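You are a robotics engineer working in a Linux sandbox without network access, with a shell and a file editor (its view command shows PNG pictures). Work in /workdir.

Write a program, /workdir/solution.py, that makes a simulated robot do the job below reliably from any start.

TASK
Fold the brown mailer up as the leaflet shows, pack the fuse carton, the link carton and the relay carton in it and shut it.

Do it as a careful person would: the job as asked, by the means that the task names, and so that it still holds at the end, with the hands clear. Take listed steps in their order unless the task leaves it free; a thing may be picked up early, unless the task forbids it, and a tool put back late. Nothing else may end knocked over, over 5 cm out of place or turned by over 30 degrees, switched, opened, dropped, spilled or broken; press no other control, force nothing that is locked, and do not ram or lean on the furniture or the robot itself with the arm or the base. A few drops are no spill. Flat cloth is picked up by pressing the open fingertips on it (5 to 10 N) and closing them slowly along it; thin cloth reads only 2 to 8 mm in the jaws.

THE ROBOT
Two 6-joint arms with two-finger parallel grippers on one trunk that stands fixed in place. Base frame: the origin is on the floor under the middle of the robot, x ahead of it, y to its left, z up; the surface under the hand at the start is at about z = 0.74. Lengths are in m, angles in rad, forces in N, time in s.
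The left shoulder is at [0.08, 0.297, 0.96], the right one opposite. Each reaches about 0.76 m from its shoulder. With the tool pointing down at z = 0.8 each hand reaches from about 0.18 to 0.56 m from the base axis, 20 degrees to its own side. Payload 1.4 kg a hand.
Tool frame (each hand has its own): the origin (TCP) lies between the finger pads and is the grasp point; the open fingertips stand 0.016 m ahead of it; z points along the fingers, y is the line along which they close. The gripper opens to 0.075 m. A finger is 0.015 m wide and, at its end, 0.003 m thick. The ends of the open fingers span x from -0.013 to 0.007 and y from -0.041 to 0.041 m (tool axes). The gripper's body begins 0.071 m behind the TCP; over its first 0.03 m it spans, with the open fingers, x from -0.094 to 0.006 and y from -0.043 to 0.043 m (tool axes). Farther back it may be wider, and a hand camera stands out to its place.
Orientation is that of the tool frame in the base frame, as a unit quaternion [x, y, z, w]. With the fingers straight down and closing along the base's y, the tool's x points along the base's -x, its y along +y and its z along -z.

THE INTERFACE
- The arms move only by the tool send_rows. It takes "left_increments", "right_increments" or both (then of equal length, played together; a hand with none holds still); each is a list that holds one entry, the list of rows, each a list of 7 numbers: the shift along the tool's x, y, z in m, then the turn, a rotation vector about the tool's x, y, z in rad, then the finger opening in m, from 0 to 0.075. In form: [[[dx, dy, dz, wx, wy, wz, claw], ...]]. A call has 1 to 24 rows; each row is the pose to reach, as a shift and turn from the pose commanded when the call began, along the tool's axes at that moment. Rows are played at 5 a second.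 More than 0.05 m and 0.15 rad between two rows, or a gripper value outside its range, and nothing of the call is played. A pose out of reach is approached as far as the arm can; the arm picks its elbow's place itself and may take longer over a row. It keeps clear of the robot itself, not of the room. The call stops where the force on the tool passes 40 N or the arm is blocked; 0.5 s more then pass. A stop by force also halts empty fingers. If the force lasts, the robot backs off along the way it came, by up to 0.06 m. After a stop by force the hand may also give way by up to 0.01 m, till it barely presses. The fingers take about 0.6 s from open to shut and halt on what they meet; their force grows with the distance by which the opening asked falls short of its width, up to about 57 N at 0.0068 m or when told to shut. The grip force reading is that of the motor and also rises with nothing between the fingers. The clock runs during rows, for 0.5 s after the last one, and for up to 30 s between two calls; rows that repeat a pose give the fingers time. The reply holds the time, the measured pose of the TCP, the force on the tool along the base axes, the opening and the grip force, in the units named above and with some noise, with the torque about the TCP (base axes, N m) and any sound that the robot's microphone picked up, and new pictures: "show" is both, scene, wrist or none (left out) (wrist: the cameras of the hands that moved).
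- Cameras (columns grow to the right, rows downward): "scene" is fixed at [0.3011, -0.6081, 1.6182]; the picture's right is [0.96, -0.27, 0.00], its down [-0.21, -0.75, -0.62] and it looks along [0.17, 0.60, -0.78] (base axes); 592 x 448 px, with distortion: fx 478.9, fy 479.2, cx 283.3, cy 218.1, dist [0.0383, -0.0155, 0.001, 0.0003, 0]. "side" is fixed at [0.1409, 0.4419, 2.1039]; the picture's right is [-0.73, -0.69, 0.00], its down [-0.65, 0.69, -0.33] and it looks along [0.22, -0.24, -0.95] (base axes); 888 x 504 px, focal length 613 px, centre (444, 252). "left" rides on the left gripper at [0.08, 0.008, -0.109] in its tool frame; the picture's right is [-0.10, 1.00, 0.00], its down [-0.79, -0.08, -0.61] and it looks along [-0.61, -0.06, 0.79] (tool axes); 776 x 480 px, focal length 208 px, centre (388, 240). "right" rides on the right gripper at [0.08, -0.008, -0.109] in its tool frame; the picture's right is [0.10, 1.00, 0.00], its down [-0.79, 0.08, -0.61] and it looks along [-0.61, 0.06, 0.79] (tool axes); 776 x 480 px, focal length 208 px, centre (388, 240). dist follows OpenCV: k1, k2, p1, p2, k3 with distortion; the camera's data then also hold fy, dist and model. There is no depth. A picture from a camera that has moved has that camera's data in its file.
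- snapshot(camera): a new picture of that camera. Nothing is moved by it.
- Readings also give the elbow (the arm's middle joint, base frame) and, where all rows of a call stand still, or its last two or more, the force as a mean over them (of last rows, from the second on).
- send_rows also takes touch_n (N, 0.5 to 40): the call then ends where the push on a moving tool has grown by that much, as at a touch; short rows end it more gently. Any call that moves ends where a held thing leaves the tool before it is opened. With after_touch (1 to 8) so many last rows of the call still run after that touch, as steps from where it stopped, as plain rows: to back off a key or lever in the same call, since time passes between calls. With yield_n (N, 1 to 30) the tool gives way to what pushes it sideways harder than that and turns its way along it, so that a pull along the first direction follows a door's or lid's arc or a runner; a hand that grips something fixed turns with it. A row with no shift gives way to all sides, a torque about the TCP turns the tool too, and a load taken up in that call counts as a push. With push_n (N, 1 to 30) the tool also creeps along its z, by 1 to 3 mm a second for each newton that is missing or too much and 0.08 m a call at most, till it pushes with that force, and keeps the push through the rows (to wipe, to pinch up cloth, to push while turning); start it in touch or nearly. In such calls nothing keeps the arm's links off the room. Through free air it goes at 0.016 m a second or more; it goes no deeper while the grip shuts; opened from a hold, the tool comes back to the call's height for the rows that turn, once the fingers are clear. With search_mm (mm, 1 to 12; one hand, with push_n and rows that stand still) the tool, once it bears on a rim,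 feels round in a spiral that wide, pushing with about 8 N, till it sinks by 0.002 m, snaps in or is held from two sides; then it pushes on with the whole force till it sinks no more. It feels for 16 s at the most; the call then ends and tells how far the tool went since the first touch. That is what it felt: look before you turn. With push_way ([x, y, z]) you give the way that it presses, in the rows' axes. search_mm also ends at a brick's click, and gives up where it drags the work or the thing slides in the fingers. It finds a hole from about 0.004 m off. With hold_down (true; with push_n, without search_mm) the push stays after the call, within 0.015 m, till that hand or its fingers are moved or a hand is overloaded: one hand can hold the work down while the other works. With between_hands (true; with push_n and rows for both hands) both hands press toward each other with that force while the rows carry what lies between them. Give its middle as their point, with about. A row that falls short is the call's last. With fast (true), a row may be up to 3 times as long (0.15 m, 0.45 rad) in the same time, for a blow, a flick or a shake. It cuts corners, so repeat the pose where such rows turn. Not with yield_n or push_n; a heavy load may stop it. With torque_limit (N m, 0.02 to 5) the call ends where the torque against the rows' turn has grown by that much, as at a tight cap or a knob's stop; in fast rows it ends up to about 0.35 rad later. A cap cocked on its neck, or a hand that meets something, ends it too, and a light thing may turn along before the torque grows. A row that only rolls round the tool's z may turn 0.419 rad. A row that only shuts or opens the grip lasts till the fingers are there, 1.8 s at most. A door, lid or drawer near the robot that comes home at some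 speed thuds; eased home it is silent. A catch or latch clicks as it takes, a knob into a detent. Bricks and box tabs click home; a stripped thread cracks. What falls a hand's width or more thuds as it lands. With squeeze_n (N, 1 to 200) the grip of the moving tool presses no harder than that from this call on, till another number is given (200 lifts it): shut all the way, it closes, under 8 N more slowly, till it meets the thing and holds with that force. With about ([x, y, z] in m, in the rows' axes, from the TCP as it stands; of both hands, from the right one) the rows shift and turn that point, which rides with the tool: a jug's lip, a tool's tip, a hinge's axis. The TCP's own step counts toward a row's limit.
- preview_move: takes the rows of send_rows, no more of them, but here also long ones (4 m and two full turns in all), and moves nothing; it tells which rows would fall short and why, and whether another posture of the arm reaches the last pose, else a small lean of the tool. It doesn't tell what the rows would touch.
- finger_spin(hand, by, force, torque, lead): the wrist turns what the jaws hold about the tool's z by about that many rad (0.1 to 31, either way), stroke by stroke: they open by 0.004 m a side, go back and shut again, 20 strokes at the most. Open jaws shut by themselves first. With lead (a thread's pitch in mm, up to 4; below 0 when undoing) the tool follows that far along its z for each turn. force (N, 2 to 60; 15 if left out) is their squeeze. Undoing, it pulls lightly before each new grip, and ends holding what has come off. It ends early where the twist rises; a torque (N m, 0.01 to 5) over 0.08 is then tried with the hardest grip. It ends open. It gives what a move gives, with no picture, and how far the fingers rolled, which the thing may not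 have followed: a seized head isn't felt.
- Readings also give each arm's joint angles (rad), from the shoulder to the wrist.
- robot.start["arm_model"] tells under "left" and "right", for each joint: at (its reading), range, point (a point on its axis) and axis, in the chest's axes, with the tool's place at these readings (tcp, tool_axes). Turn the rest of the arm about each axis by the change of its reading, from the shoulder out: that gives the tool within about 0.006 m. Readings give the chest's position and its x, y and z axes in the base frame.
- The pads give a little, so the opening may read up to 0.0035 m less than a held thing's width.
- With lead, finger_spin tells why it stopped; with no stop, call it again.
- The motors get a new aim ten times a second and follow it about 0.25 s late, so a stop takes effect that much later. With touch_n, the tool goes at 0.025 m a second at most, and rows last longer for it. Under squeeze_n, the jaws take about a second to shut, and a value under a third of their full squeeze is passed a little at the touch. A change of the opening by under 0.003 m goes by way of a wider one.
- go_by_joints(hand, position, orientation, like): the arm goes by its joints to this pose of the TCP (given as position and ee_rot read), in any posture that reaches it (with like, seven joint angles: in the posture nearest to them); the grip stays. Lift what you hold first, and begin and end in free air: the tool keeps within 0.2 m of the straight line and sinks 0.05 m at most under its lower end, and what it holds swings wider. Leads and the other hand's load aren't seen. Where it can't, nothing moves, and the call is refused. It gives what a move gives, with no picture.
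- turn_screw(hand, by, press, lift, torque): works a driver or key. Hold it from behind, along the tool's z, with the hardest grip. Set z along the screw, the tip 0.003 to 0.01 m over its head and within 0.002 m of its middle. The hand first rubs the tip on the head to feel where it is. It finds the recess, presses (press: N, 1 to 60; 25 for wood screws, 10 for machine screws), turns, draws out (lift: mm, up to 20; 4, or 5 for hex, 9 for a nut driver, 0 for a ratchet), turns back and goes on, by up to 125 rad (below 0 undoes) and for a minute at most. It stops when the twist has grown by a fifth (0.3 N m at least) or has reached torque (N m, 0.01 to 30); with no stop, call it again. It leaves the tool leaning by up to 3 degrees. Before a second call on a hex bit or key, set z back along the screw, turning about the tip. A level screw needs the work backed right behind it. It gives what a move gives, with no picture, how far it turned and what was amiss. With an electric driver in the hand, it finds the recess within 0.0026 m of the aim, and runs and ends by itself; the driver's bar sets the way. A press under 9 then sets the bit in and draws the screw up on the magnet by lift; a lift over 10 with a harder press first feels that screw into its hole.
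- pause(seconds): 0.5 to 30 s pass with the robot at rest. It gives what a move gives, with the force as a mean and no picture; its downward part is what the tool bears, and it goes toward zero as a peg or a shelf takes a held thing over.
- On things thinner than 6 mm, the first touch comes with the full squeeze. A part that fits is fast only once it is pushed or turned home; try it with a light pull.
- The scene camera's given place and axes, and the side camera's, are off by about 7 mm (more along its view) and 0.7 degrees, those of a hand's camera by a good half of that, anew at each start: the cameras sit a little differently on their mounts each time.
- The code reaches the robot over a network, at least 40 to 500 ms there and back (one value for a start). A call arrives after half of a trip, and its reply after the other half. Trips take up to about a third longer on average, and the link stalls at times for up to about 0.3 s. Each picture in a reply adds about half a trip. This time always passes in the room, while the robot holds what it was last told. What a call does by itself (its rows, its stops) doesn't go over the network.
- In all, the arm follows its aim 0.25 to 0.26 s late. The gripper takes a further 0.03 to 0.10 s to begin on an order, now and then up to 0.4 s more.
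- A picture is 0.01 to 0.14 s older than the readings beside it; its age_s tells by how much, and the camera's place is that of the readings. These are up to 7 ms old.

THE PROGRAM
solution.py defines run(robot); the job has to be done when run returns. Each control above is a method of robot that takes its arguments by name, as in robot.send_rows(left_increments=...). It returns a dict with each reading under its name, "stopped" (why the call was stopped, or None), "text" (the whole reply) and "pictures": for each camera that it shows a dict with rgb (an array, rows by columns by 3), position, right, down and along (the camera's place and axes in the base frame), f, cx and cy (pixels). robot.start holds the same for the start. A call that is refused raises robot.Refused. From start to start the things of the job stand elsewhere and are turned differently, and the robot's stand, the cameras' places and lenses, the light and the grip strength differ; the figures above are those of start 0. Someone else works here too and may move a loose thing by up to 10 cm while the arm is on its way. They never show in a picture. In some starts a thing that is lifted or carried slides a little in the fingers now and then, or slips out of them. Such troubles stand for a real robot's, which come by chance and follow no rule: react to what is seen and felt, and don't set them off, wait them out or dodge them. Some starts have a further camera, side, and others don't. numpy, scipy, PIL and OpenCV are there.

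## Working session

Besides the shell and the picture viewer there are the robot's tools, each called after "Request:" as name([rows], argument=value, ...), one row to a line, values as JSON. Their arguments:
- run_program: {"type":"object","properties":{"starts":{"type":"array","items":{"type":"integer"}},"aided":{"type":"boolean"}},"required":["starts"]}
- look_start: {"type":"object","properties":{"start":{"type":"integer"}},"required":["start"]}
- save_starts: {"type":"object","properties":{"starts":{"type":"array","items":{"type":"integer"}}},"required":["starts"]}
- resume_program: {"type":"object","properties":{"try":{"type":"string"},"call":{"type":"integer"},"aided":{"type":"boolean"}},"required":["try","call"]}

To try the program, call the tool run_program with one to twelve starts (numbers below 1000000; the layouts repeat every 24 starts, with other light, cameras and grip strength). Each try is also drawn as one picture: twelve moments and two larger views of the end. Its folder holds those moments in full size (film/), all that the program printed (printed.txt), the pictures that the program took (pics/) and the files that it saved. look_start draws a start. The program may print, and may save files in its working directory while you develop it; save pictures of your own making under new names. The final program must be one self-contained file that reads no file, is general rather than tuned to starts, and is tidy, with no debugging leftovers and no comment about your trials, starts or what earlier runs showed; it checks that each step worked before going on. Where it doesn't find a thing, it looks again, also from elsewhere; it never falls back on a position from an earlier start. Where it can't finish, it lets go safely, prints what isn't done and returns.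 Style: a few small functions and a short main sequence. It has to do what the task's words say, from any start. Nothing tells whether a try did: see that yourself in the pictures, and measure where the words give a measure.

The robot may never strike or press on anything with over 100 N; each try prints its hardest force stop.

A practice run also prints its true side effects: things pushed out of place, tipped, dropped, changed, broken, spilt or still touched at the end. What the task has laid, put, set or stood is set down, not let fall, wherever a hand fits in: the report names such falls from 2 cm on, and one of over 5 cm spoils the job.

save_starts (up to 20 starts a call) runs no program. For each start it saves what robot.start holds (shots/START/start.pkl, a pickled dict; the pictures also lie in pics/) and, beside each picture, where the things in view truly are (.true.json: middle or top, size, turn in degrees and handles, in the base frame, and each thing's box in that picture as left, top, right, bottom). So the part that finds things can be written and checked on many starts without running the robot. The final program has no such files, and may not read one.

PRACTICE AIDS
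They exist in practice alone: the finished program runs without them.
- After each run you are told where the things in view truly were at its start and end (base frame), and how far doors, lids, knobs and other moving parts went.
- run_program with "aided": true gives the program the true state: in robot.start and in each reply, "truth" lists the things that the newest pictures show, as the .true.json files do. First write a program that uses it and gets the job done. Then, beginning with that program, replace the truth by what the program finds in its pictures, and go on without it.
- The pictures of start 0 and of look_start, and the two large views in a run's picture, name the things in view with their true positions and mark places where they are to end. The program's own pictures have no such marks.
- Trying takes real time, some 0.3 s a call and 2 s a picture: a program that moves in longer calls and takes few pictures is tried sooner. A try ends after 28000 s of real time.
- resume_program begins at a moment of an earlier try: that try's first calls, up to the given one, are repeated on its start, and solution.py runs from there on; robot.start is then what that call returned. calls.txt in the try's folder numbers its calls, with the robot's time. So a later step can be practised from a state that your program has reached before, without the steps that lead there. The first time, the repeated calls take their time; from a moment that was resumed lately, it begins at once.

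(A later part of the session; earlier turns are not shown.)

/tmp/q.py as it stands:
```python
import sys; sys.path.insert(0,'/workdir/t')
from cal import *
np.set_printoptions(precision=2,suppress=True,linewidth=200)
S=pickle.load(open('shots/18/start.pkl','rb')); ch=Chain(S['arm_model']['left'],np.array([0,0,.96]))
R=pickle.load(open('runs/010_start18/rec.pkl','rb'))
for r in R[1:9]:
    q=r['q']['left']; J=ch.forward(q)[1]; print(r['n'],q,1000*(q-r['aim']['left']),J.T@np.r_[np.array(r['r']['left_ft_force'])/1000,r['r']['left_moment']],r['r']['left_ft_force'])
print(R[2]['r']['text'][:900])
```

```bash
cd /workdir; ls; ls src exp t; cat b.sh
```

```text
__pycache__
b.sh
exp
pics
runs
shots
solution.py
src
start0
t
v
exp:
cal.py
dev.py
e.py
e2.py
e_back.py
p.py
q.py

src:
10_kin.py
20_model.py
30_arm.py
50_fold.py

t:
CAL.pkl
cal.pkl
cal.py
cal2.py
cal3.py
cal4.py
chk.py
con.sh
fake.py
fing.py
fv.py
geo.py
k.py
ov.py
ov2.py
s1.py
s2.py
s3.py
show.py
u.py
#!/bin/bash
cd /workdir; cat src/*.py "$@" > solution.py; python3 -m py_compile solution.py; date
```

```bash
cd /workdir; cat src/10_kin.py src/20_model.py src/30_arm.py
```

```text
from collections import namedtuple

import cv2
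import numpy as np
from numpy.linalg import inv, norm
from scipy.optimize import least_squares
from scipy.spatial.transform import Rotation

TABLE = 740.0
X, Y, Z = np.eye(3)
WRIST = np.array([-44, 0, -166])


def turn(axis, degrees):
    return cv2.Rodrigues(np.radians(degrees) * np.asarray(axis, float))[0]


def pose(place=(0, 0, 0), axes=np.eye(3)):
    result = np.eye(4)
    result[:3, :3], result[:3, 3] = axes, place
    return result


def hinge(point, axis, degrees):
    axes = turn(axis, degrees)
    return pose(point - axes @ point, axes)


def carry(frame, points):
    return np.asarray(points, float) @ frame[:3, :3].T + frame[:3, 3]


def nudge(six):
    return pose(six[:3], cv2.Rodrigues(np.asarray(six[3:], float))[0])


def offset(start, end):
    """Shift and rotation vector from one pose to another, in the axes of the first."""
    step = np.linalg.inv(start) @ end
    return np.r_[step[:3, 3], Rotation.from_matrix(step[:3, :3]).as_rotvec()]


class Chain:
    """Kinematics of one arm."""

    def __init__(self, model, chest):
        self.used = [i for i, (low, high) in enumerate(model["range"]) if high > low]
        self.home = np.array(model["at"])[self.used]
        self.limits = np.array(model["range"])[self.used] + [0.01, -0.01]
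        self.points = 1000 * (np.array(model["point"])[self.used] + chest)
        axes = np.array(model["axis"])[self.used]
        self.axes = axes / np.linalg.norm(axes, axis=1)[:, None]
        self.tool = pose(1000 * (np.array(model["tcp"]) + chest),
                         Rotation.from_matrix(np.transpose(model["tool_axes"])).as_matrix())

    def links(self, joints):
        frame, frames = np.eye(4), []
        for point, axis, angle in zip(self.points, self.axes, np.degrees(joints - self.home)):
            frame = frame @ hinge(point, axis, angle)
            frames.append(frame)
        return np.array(frames)

    def forward(self, joints):
        """The tool's pose and its Jacobian."""
        frames = self.links(joints)
        tool = frames[-1] @ self.tool
        axes = np.einsum("nij,nj->ni", frames[:, :3, :3], self.axes)
        points = np.einsum("nij,nj->ni", frames[:, :3, :3], self.points) + frames[:, :3, 3]
        return tool, np.c_[np.cross(axes, tool[:3, 3] - points), axes].T

    def guess(self, goal):
        """The start posture, swung round toward a pose."""
        now, then = [np.arctan2(*(carry(p, WRIST) - self.points[0])[1::-1]) for p in (self.tool, goal)]
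        return np.r_[self.home[0] + self.axes[0, 2] * (then - now), self.home[1:5], 0]

    def inverse(self, goal, joints, bend=lambda joints: joints):
        """Joint angles for a pose of the tool, or None where it is out of reach."""
        for _ in range(40):
            tool, jacobian = self.forward(bend(joints))
            miss = (offset(tool, goal).reshape(2, 3) @ tool[:3, :3].T).ravel()
            if np.abs(miss[:3]).max() < 0.02 and np.abs(miss[3:]).max() < 2e-4:
                return joints
            step = np.linalg.lstsq(jacobian, miss, rcond=1e-7)[0]
            joints = np.clip(joints + step * min(1, 0.4 / np.abs(step).max()), *self.limits.T)
        return None


def pointing(heading, tilt, roll=0):
    """Tool axes: the fingers lean from straight down by tilt toward heading, then roll."""
    return turn(Z, heading) @ turn(Y, 180 - tilt) @ turn(Z, -roll)


# The blank as it lies flat, in mm: x to the right, y toward the lid, z up from the table.
CARD = 3.0


def both_halves(half):
    return half + [(-x, y) for x, y in half[::-1]]


def blank_panels():
    """name: (parent, point on the crease, axis of the crease, outline)"""
    ear = [(100, 62), (151, 62), (154.5, 66), (154.5, 104), (130, 117.5), (100, 120)]
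    panels = {
        "floor": (None, (0, 0), X, both_halves([(103.4, -59), (103.4, 59)])),
        "front": ("floor", (0, -59), -X, both_halves(
            [(4, -112), (8, -115), (10, -121.7), (100, -121.7), (100, -59)])),
        "back": ("floor", (0, 59), X, both_halves([(100, 59), (100, 121.8)])),
        "lid": ("back", (0, 121.8), X, both_halves([(92, 121.8), (92, 236.2)])),
        "tuck": ("lid", (0, 236.2), X, both_halves(
            [(87.3, 236.2), (87.3, 271), (84.4, 282), (76, 290.4), (65, 293.3)])),
    }
    for side in (1, -1):
        for name, parent, crease, outline in [
            ("front ear", "front", 100, [(x, -y) for x, y in ear[::-1]]),
            ("back ear", "back", 100, ear),
            ("outer", "floor", 103.4, [(103.4, -60), (166.4, -60), (166.4, 60), (103.4, 60)]),
            ("rim", ("outer", side), 166.4, [(166.4, -56), (173.2, -56), (173.2, 56), (166.4, 56)]),
            ("inner", ("rim", side), 173.2, [(173.2, -56), (233.5, -53), (233.5, 53), (173.2, 56)]),
            ("wing", "lid", 92, [(92, 124), (102, 126), (115, 133), (130, 148), (146, 172),
                                 (146, 211), (92, 229.5)]),
        ]:
            panels[name, side] = (parent, (side * crease, 0), -side * Y,
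                                  [(side * x, y) for x, y in outline[::side]])
    return {name: (parent, np.r_[point, CARD / 2], axis, np.array(outline, float))
            for name, (parent, point, axis, outline) in panels.items()}


PANELS = blank_panels()


def panel_frames(angles):
    frames = {None: np.eye(4)}
    for name, (parent, point, axis, _) in PANELS.items():
        frames[name] = frames[parent] @ hinge(point, axis, angles.get(name, 0))
    return frames


HAND_WEIGHT_AT = np.array([-35, 0, -85])
SAG = np.array([0, 1, 3.2, 3.1, 13, 7.5]) * 1e-5  # rad for each mm of lever
STIFFNESS = np.array([260, 320, 270, 24, 16, 10])  # N m for each rad

NO_PUSH = np.zeros(6)

Step = namedtuple("Step", "pose gap push", defaults=(0, NO_PUSH))


def touch(place, axes, point, gap=0, force=0 * Z, acting=None):
    """The step that brings a point of the hand to a place, pushing there or at another point."""
    lever = axes @ (point if acting is None else acting)
    return Step(pose(place - axes @ point, axes), gap, np.r_[force, np.cross(lever, force)])


def moved(frame, step):
    return Step(frame @ step.pose, step.gap, (step.push.reshape(2, 3) @ frame[:3, :3].T).ravel())


class Trouble(Exception):
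    """A step did not work."""


class Hand:
    """One arm. Poses are true ones in mm; bias holds by how much its joints are misread."""

    def __init__(self, name, start):
        self.name, self.side = name, 1 if name == "right" else -1
        self.chain = Chain(start["arm_model"][name], np.array(start["chest position"]))
        self.bias, self.base = np.zeros(6), np.eye(4)
        self.gap = 1000 * start[name + "_finger_gap"]
        self.read(start)
        self.plan, self.push = self.joints, NO_PUSH

    def read(self, reply):
        joints = np.array(reply[self.name + "_joint angles"])[self.chain.used]
        told = pose(1000 * np.array(reply[self.name + "_position"]),
                    Rotation.from_quat(reply[self.name + "_ee_rot"]).as_matrix())
        exact = self.chain.inverse(told, joints)
        self.joints = joints if exact is None else exact
        self.force = np.array(reply[self.name + "_ft_force"])
        self.opening = 1000 * reply[self.name + "_finger_gap"]

    def bend(self, joints):
        """The true joint angles: misread by a bias, and sagging under the hand's weight."""
        tool, jacobian = self.chain.forward(joints)
        lever = jacobian[2] + np.cross(jacobian[3:].T, tool[:3, :3] @ HAND_WEIGHT_AT)[:, 2]
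        return joints + self.bias - SAG * lever

    def true(self, joints):
        return self.base @ self.chain.forward(self.bend(joints))[0]

    @property
    def at(self):
        return self.true(self.joints)

    @property
    def step(self):
        return Step(self.true(self.plan), self.gap, self.push)

    def solve(self, goal, near):
        joints = self.chain.inverse(np.linalg.inv(self.base) @ goal, near, self.bend)
        if joints is None:
            raise Trouble(f"the {self.name} hand cannot reach {goal[:3, 3].round()} {goal[:3,2].round(2)}")
        return joints

    def order(self, joints, push):
        """The pose to command so that the soft joints press with this force."""
        torques = self.chain.forward(joints)[1].T @ push / 1000
        return self.chain.forward(np.clip(joints + torques / STIFFNESS, *self.chain.limits.T))[0]

    def rows(self, path, counts):
        rows, joints = [], self.plan
        for last, step, count in zip(path, path[1:], counts):
            for share in np.arange(1, count + 1) / count:
                joints = self.solve(last.pose @ nudge(share * offset(last.pose, step.pose)), joints)
                rows.append((joints, step.gap, last.push + share * (step.push - last.push)))
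        return rows

    def increments(self, rows):
        start = self.order(self.plan, self.push)
        return [(np.r_[offset(start, self.order(joints, push)), gap] / [1e3, 1e3, 1e3, 1, 1, 1, 1e3]).tolist()
                for joints, gap, push in rows]


def row_count(last, step, speed, times=1):
    way = offset(last.pose, step.pose)
    return 1 + int(times * max(norm(way[:3]) / (0.2 * speed), norm(way[3:]) / 0.12,
                               norm((step.push - last.push)[:3]) / 6))


class Cell:
    def __init__(self, robot):
        self.robot, self.reply = robot, robot.start
        self.left, self.right = Hand("left", robot.start), Hand("right", robot.start)
        self.hands = {-1: self.left, 1: self.right}

    def take(self, reply):
        self.reply = reply
        for hand in self.hands.values():
            hand.read(reply)

    def pause(self, seconds):
        self.take(self.robot.pause(seconds=seconds))

    def move(self, paths, speed=100, settle=0, **options):
        """Take each hand through its steps on straight lines, the hands keeping pace with each other."""
        paths = {hand: [hand.step, *steps] for hand, steps in paths.items()}
        counts = np.max([[row_count(*pair, speed) for pair in zip(path, path[1:])] for path in paths.values()], 0)
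        rows = {hand: hand.rows(path, counts) for hand, path in paths.items()}
        self.play({hand: own + own[-1:] * settle for hand, own in rows.items()}, options)

    def swing(self, steps, **options):
        """Take each hand to its step through free air, all joints turning evenly."""
        ways = {hand: hand.solve(step.pose, hand.chain.guess(step.pose)) - hand.plan for hand, step in steps.items()}
        count = max(row_count(Step(hand.true(hand.plan + way * i / 8)), Step(hand.true(hand.plan + way * (i + 1) / 8)), 200, 8)
                    for hand, way in ways.items() for i in range(8))
        self.play({hand: [(hand.plan + way * (i + 1) / count, steps[hand].gap, NO_PUSH) for i in range(count)]
                   for hand, way in ways.items()}, options)

    def play(self, rows, options):
        for first in range(0, max(map(len, rows.values())), 24):
            parts = {hand: own[first:first + 24] for hand, own in rows.items()}
            self.take(self.robot.send_rows(
                **{hand.name + "_increments": [hand.increments(part)] for hand, part in parts.items()}, **options))
            if self.reply["stopped"] or "out of reach" in self.reply["text"]:
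                for hand in self.hands.values():
                    hand.plan, hand.push = hand.joints, NO_PUSH
                raise Trouble(f"a move was stopped: {self.reply['stopped'] or 'out of reach'}")
            for hand, part in parts.items():
                hand.plan, hand.gap, hand.push = part[-1]
```

```bash
cd /workdir; cat src/50_fold.py exp/dev.py exp/q.py exp/e.py
```

```text
FRICTION = 0.65
MIDDLE = np.array([0, 45, CARD])


class Worker:
    """A hand at the mailer. Its steps are given from the mailer's middle: x to the hand's own side, y away."""

    def __init__(self, cell, hand, mailer):
        self.cell, self.hand, self.mailer = cell, hand, mailer
        self.flip = np.diag([1, hand.side, 1, 1])

    @property
    def frame(self):
        square = turn(Z, -90 - 90 * round(heading_of(self.mailer.pose) / 90))
        return self.mailer.pose @ pose(axes=square) @ np.diag([self.hand.side, 1, 1, 1])

    def placed(self, step):
        step = moved(self.frame, step)
        return Step(step.pose @ self.flip, step.gap, step.push * np.repeat([1, self.hand.side], 3))

    def local(self, tool):
        return inv(self.frame) @ tool @ self.flip

    def move(self, *steps, **options):
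        self.cell.move({self.hand: [self.placed(step) for step in steps]}, **options)

    def swing(self, step):
        self.cell.swing({self.hand: self.placed(step)})

    def shift(self, *shifts, gap=None, **options):
        """Stop pressing, then go to places given from where the hand is."""
        here = Step(self.local(self.hand.step.pose), self.hand.gap if gap is None else gap)
        self.move(here, here, *[shifted(here, shift) for shift in shifts], **options)


def heading_of(frame):
    return np.degrees(np.arctan2(frame[1, 0], frame[0, 0]))


def shifted(step, shift):
    return Step(pose(shift) @ step.pose, step.gap)


def toward(angle):
    return turn(-Y, angle) @ X


def leaning(angle, tilt=35):
    """Tool axes for fingers that lie flat on a panel which has risen by this angle."""
    return turn(-Y, angle - 90) @ pointing(90, tilt)


def arc(start, end):
    return np.linspace(start, end, int(abs(end - start) / 7) + 2)


def rest(worker):
    worker.cell.swing({worker.hand: Step(pose([300, -worker.hand.side * 370, 960], pointing(0, 0)), worker.hand.gap)})


def press(worker, place, axes, gap, force):
    steps = [touch(place, axes, (6, 0, 16), gap, -push * Z) for push in (0, force)]
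    worker.swing(shifted(steps[0], 90 * Z))
    worker.move(shifted(steps[0], 6 * Z))
    worker.move(*steps, speed=15)


def glide(middle, way, degrees):
    """Stages of a turn about a point which at the same time goes its way."""
    return [pose(share * way) @ hinge(middle, Z, share * degrees) for share in np.linspace(0, 1, 12)]


def upright(hand, place):
    """The steepest tool axes with which the arm reaches a place on the table."""
    way = (place - hand.chain.points[0])[:2]
    heading = np.degrees(np.arctan2(way[1], way[0]))
    return pointing(heading, max(-8, (norm(way) - 440) / 4.3), -heading)


def drag(cell, mailer, goal):
    """Slide the flat blank toward a pose under the fingertips of both hands. It is turned only once it is near."""
    middle, askew, degrees = carry(mailer.pose, MIDDLE), 0, 0
    way = carry(goal, MIDDLE) - middle
    if norm(way) < 70:
        askew = (heading_of(mailer.pose) + 45) % 90 - 45
        degrees = np.clip(1.15 * heading_of(goal @ inv(mailer.pose)), -62 - askew, 62 - askew)
    stages, paths = glide(middle, 1.15 * way, degrees), {}
    for hand in cell.hands.values():
        places = np.array([carry(stage, middle - 135 * hand.side * turn(Z, askew) @ Y) for stage in stages])
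        pushes = [8 * (FRICTION * step / (norm(step) + 0.05) - Z) for step in np.diff(places, axis=0, append=places[-1:])]
        paths[hand] = [touch(place, upright(hand, place), (3, 0, 16), 0, push) for place, push in zip(places, pushes)]
    cell.swing({hand: shifted(path[0], 70 * Z) for hand, path in paths.items()})
    cell.move({hand: [shifted(path[0], 6 * Z)] for hand, path in paths.items()})
    cell.move({hand: [shifted(path[0], 0 * Z), *path] for hand, path in paths.items()}, speed=25)
    cell.move({hand: [shifted(path[-1], height * Z) for height in (0, 70)] for hand, path in paths.items()})
    mailer.pose = stages[-2] @ mailer.pose


def span(worker, x, width, now, angle, force=18, squeeze=14):
    """Grip a panel between its crease and its edge and tip it up, so that the edge stays off the table."""
    crease = np.array([x, 0, CARD])
    width = (width * toward(now) + CARD / 2 * toward(now - 90))[0]
    gap, wide = width + 7, min(75, width + 12)

    def at_edge(clear, push=0 * Z):
        return touch(np.array([x + width + clear, 0, 0]), leaning(84, 28), (6, -gap / 2, 16), gap, push)

    def at_crease(tip, inside, spread, order, push=force, share=1):
        return touch(crease - inside * X, leaning(90 + tip, 28), (6, spread / 2, 16), order,
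                     -push * Z, (6, spread * (share - 0.5), 16))

    worker.swing(shifted(at_edge(5), (50 + now) * Z))
    worker.move(shifted(at_edge(5), 6 * Z))
    worker.move(at_edge(5, -2 * Z), at_edge(-2, -2 * Z - 2 * X), speed=20, settle=1)
    inside = x - carry(worker.local(worker.hand.at), (6, gap / 2, 16))[0]
    worker.move(at_crease(-2.6, inside, gap, gap, 4, 0.5), at_crease(-2.6, inside, gap, gap, share=0.85), settle=1)
    worker.move(at_crease(-2.6, inside, gap - 2, 0, share=0.85), settle=1, squeeze_n=squeeze)
    worker.move(*[at_crease(tip, inside, gap - 2, 0) for tip in (-1, 1, 3, 5)],
                *[at_crease(tip, inside - 3.5, width, 0) for tip in arc(10, angle)], speed=40)
    note(f"span {angle} inside {inside:.0f} g {worker.hand.opening - width:.1f}")
    if worker.hand.opening > width - 9:
        worker.move(*[at_crease(angle - 12, inside - 3.5, width, order, push)
                      for order, push in [(0, force), (wide, force / 2), (wide, 0)]], speed=40)
    worker.shift(15 * Z, speed=40, squeeze_n=200)
    worker.move(shifted(at_edge(5), 70 * Z))


def on_card(crease, angle, reach, gap=0, lean=None, clear=1.5, force=0 * Z):
    """The fingers on a panel that stands at an angle from its crease; if they are open, the outer one touches it."""
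    place = crease + reach * toward(angle) + (clear if gap else 0) * toward(angle - 90)
    return touch(place, leaning(angle if lean is None else lean), (0, -gap / 2, 16), gap, force)


def scoop(worker, x, width, now):
    """Get the outer finger under the raised edge of a panel and pinch it. Gives how far from the crease."""
    crease = np.array([x, 0, CARD / 2])
    edge = crease + width * toward(now) + CARD / 2 * toward(now - 90)
    depth = min(24, (edge[2] - 6) / toward(55)[2])
    under = edge - depth * toward(55)
    steps = [touch(place, leaning(55), (0, -15, 16), 30) for place in (edge + [8, 0, 25], edge + 8 * X, under + 8 * X, under)]
    worker.swing(steps[0])
    worker.move(*steps[1:], on_card(crease, 55, width - depth, 30, clear=4), speed=40)
    worker.move(on_card(crease, 55, width - depth), settle=3, speed=20)
    note(f"scoop {depth:.0f}")
    return width - depth


def insist(worker, step, tip, way):
    """The arm is soft: push harder along a way until the fingertip has got there, and stay while the crease sets."""
    lever = step.pose[:3, :3] @ tip
    for _ in range(4):
        lag = (carry(step.pose, tip) - carry(worker.local(worker.hand.at), tip)) @ way
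        note(f"  lag {lag:.1f}")
        step = step._replace(push=step.push + np.clip(0.45 * lag, -3, 3) * np.r_[way, np.cross(lever, way)])
        worker.move(step)
    worker.cell.pause(20)
    note("set")


def overbend(worker, crease, start, end):
    """Card springs back: let the pinched wall go, lead it far past upright with a fingertip, and leave it standing."""
    steps = [on_card(crease, *stage, force=stage[0] / stage[1] * toward(stage[0] + 90)) for stage in np.linspace(start, end, 6)]
    top, reach, gap, lean = end
    worker.move(*steps, speed=reach / 2)
    insist(worker, steps[-1], (0, -gap / 2, 16), toward(top + 90))
    worker.move(*[on_card(crease, angle, reach, gap, min(lean, angle)) for angle in arc(top, 90 - 700 / reach)], speed=reach)
    worker.shift(70 * Z)
    note("left")


def raise_front(worker):
    crease = np.array([59, 0, CARD / 2])
    reach = take_edge(worker, "front", 59, 62.7)
    worker.move(*[on_card(crease, angle, reach, force=-2 * Z) for angle in arc(55, 130)])
    note("130")
    overbend(worker, crease, (130, reach, 8, 130), (150, reach, 26, 108))


def raise_back(worker, helper):
    crease = np.array([59, 0, CARD / 2])
    reach = take_edge(worker, "tuck", 236.2, 57.1)

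    def lift(angle, force=0):
        return on_card(crease + 177.2 * toward(angle), np.clip(angle, 38, 97), reach, force=2 * toward(angle + 90) - force * toward(angle))

    press(helper, np.array([22, -10, CARD]), leaning(77, 16), 0, 12)
    note("held")
    for part in (arc(3, 20), arc(20, 55)):
        worker.move(*[lift(angle) for angle in part])
        note("lift")
    worker.move(*[lift(angle) for angle in arc(55, 82)], lift(82, 9))
    note("82")
    helper.shift(75 * toward(80), [140, 0, 80])
    rest(helper)
    note("free")
    worker.move(*[lift(angle, 9) for angle in arc(82, 108)], lift(113, 3))
    note("118")
    overbend(worker, crease, (113, 176 + reach, 10, 97), (155, 186, 70, 72))


def hold_front(worker, x=60, tilt=25):
    """Pinch the front wall and press it to the table."""
    grip = lambda gap, force=0: touch(np.array([x, -59, 42]), pointing(180, tilt), 16 * Z, gap, -force * Z)
    worker.swing(shifted(grip(40), 60 * Z))
    worker.move(grip(40), speed=60)
    worker.move(grip(0), settle=3)
    worker.move(grip(0, 6))
    note("hold front")


def fold_ear(worker, way, axes):
    def lead(angle, clear=7):
        return touch([100, 59 * way, 26] + turn(Z, -way * angle) @ [36, way * clear, 0], axes, 16 * Z)
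    worker.swing(shifted(lead(0, 22), [70, 0, 60]))
    worker.move(shifted(lead(0, 22), 40 * X), lead(0, 22))
    note("at ear")
    worker.move(*[lead(angle) for angle in arc(0, 152)], speed=50)
    note("152")
    worker.cell.pause(20)
    worker.move(*[lead(angle) for angle in arc(152, 70)], speed=50)
    worker.shift([70, -10, 40])
    note("rel")


def roll_side(worker):
    crease = np.array([103.4, 0, CARD / 2])
    return crease

import pickle
np.set_printoptions(precision=1,suppress=True,linewidth=200)
LOG=open('log.txt','w'); REC=[]
def log(*a): print(*a,file=LOG,flush=True)
STD={'stops so far','taken','stopped','text','clock','pictures','truth','chest position','chest axes'}
SHORT={'front wall':'front','back wall':'back','lid':'lid','tuck flap':'tuck'}
for _s,_n in((1,'right '),(-1,'left ')):
    for _a,_b in(('outer','outer wall'),('rim','wall top'),('inner','inner wall'),('wing','lid wing'),('front ear',)*2,('back ear',)*2): SHORT[_n+_b]=(_a,_s)
def setup(robot,s):
    if 'arm_model' not in robot.start: robot.start['arm_model']=pickle.load(open(f'/workdir/shots/{s}/start.pkl','rb'))['arm_model']
    c=Cell(robot); CAL=pickle.load(open('/workdir/t/CAL.pkl','rb')); c.fake=type(robot).__name__=='FakeRobot'
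    if not c.fake:
        for h in c.hands.values(): h.bias,h.base,h.eye=[CAL[s,h.name][k] for k in('bias','base','M')]
    c.B=robot.B if c.fake else CAL[s]; take=c.take; c.n=0; c.A={}; c.A0={}; c.M=None; c.M0=None
    def t(r):
        c.n+=1
        if 'left_joint angles' in r: take(r)
        x={k:v for k,v in r.items() if k not in STD and not k.startswith(('left_','right_')) and 'allow' not in k}
        if x or r['stopped']: log('  #',c.n,x.get('con') or x or r['stopped'])
        for t in r.get('truth') or []:
            if 'now' in t and t['name'][13:] in SHORT: c.A[SHORT[t['name'][13:]]]=t['now']
            if t['name']=='brown mailer': c.M=(*[round(1000*v) for v in t['centre'][:2]],t['yaw'],t['tilt'])
        REC.append(dict(n=c.n,at={h.name:h.at for h in c.hands.values()},r={k:v for k,v in r.items() if k!='pictures'},q={h.name:h.joints for h in c.hands.values()},pics=r['pictures'],A=dict(c.A),M=c.M))
    c.take=t
    return c
def tip(p,R,t=(0,0,16)): return pose(np.asarray(p,float)-R@t,R)
def state(c,tag='',*hs):
    Bi=inv(c.B); ch={(n if isinstance(n,str) else n[0]+'LR'[n[1]>0]):a for n,a in c.A.items() if abs(a-c.A0.get(n,0))>.9}
    c.A0.update({n:a for n,a in c.A.items() if abs(a-c.A0.get(n,0))>.9})
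    log(c.n,tag,*[f"{h.name[0]} err{carry(Bi@h.at,16*Z)-carry(Bi@h.step.pose,16*Z)} F{(Bi[:3,:3]@h.force).round().astype(int)} g{h.opening:.1f}" for h in hs],c.M if c.M!=c.M0 else '',' '.join(f'{k}={v}' for k,v in ch.items())); c.M0=c.M
def done(): pickle.dump(REC,open('rec.pkl','wb'))
def startno(robot):
    import os
    return int(sys.argv[1]) if type(robot).__name__=='FakeRobot' else int(os.getcwd().split('start')[-1].split('_')[0])

class Mailer: pass
def note(tag=''):
    if not C.fake and not tag.startswith(' '): C.take(C.robot.snapshot(camera='scene'))
    state(C,tag,C.last)
    if C.fake: log('      ',C.robot.report())
def look(*cams):
    for cam in cams: C.take(C.robot.snapshot(camera=cam))
    x,y,yaw,_=C.M; C.B=M.pose=pose([x,y,740],turn(Z,yaw)); M.angles=dict(C.A)
def sync(**A):
    if C.fake: C.robot.set({(k if k[-1] not in'LR' else (k[:-1].replace('_',' '),1 if k[-1]=='R' else -1)):v for k,v in A.items()})
    look('scene','left','right'); note('sync')
def run(robot):
    global C,M
    C=c=setup(robot,startno(robot)); M=Mailer(); M.pose=c.B; M.angles={}; c.last=c.right
    play=c.play
    def p(rows,options): c.last=list(rows)[0]; play(rows,options)
    c.play=p
    try: go(Worker(c,c.left,M),Worker(c,c.right,M))
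    except Trouble as e: log('TROUBLE',e)
    finally: done()
def take_edge(w,name,x,width):
    for i in range(3):
        span(w,x,width,M.angles.get(name,0),50-M.angles.get(name,0)); look(w.hand.name); note('rel')
        if M.angles[name]>17: return scoop(w,x,width,M.angles[name])
    raise Trouble('span')
def go(L,R):
    G=pose([390,30,740],turn(Z,180))
    for i in range(6):
        drag(C,M,G); look('right'); note('dragged')
        if abs(heading_of(G@inv(M.pose)))<4 and norm((G-M.pose)[:3,3])<12: break
    else: raise Trouble('drag')
    rest(R)
    raise_front(L); rest(L); look('scene'); note()
    raise_back(R,L); rest(R); look('scene'); note()
```

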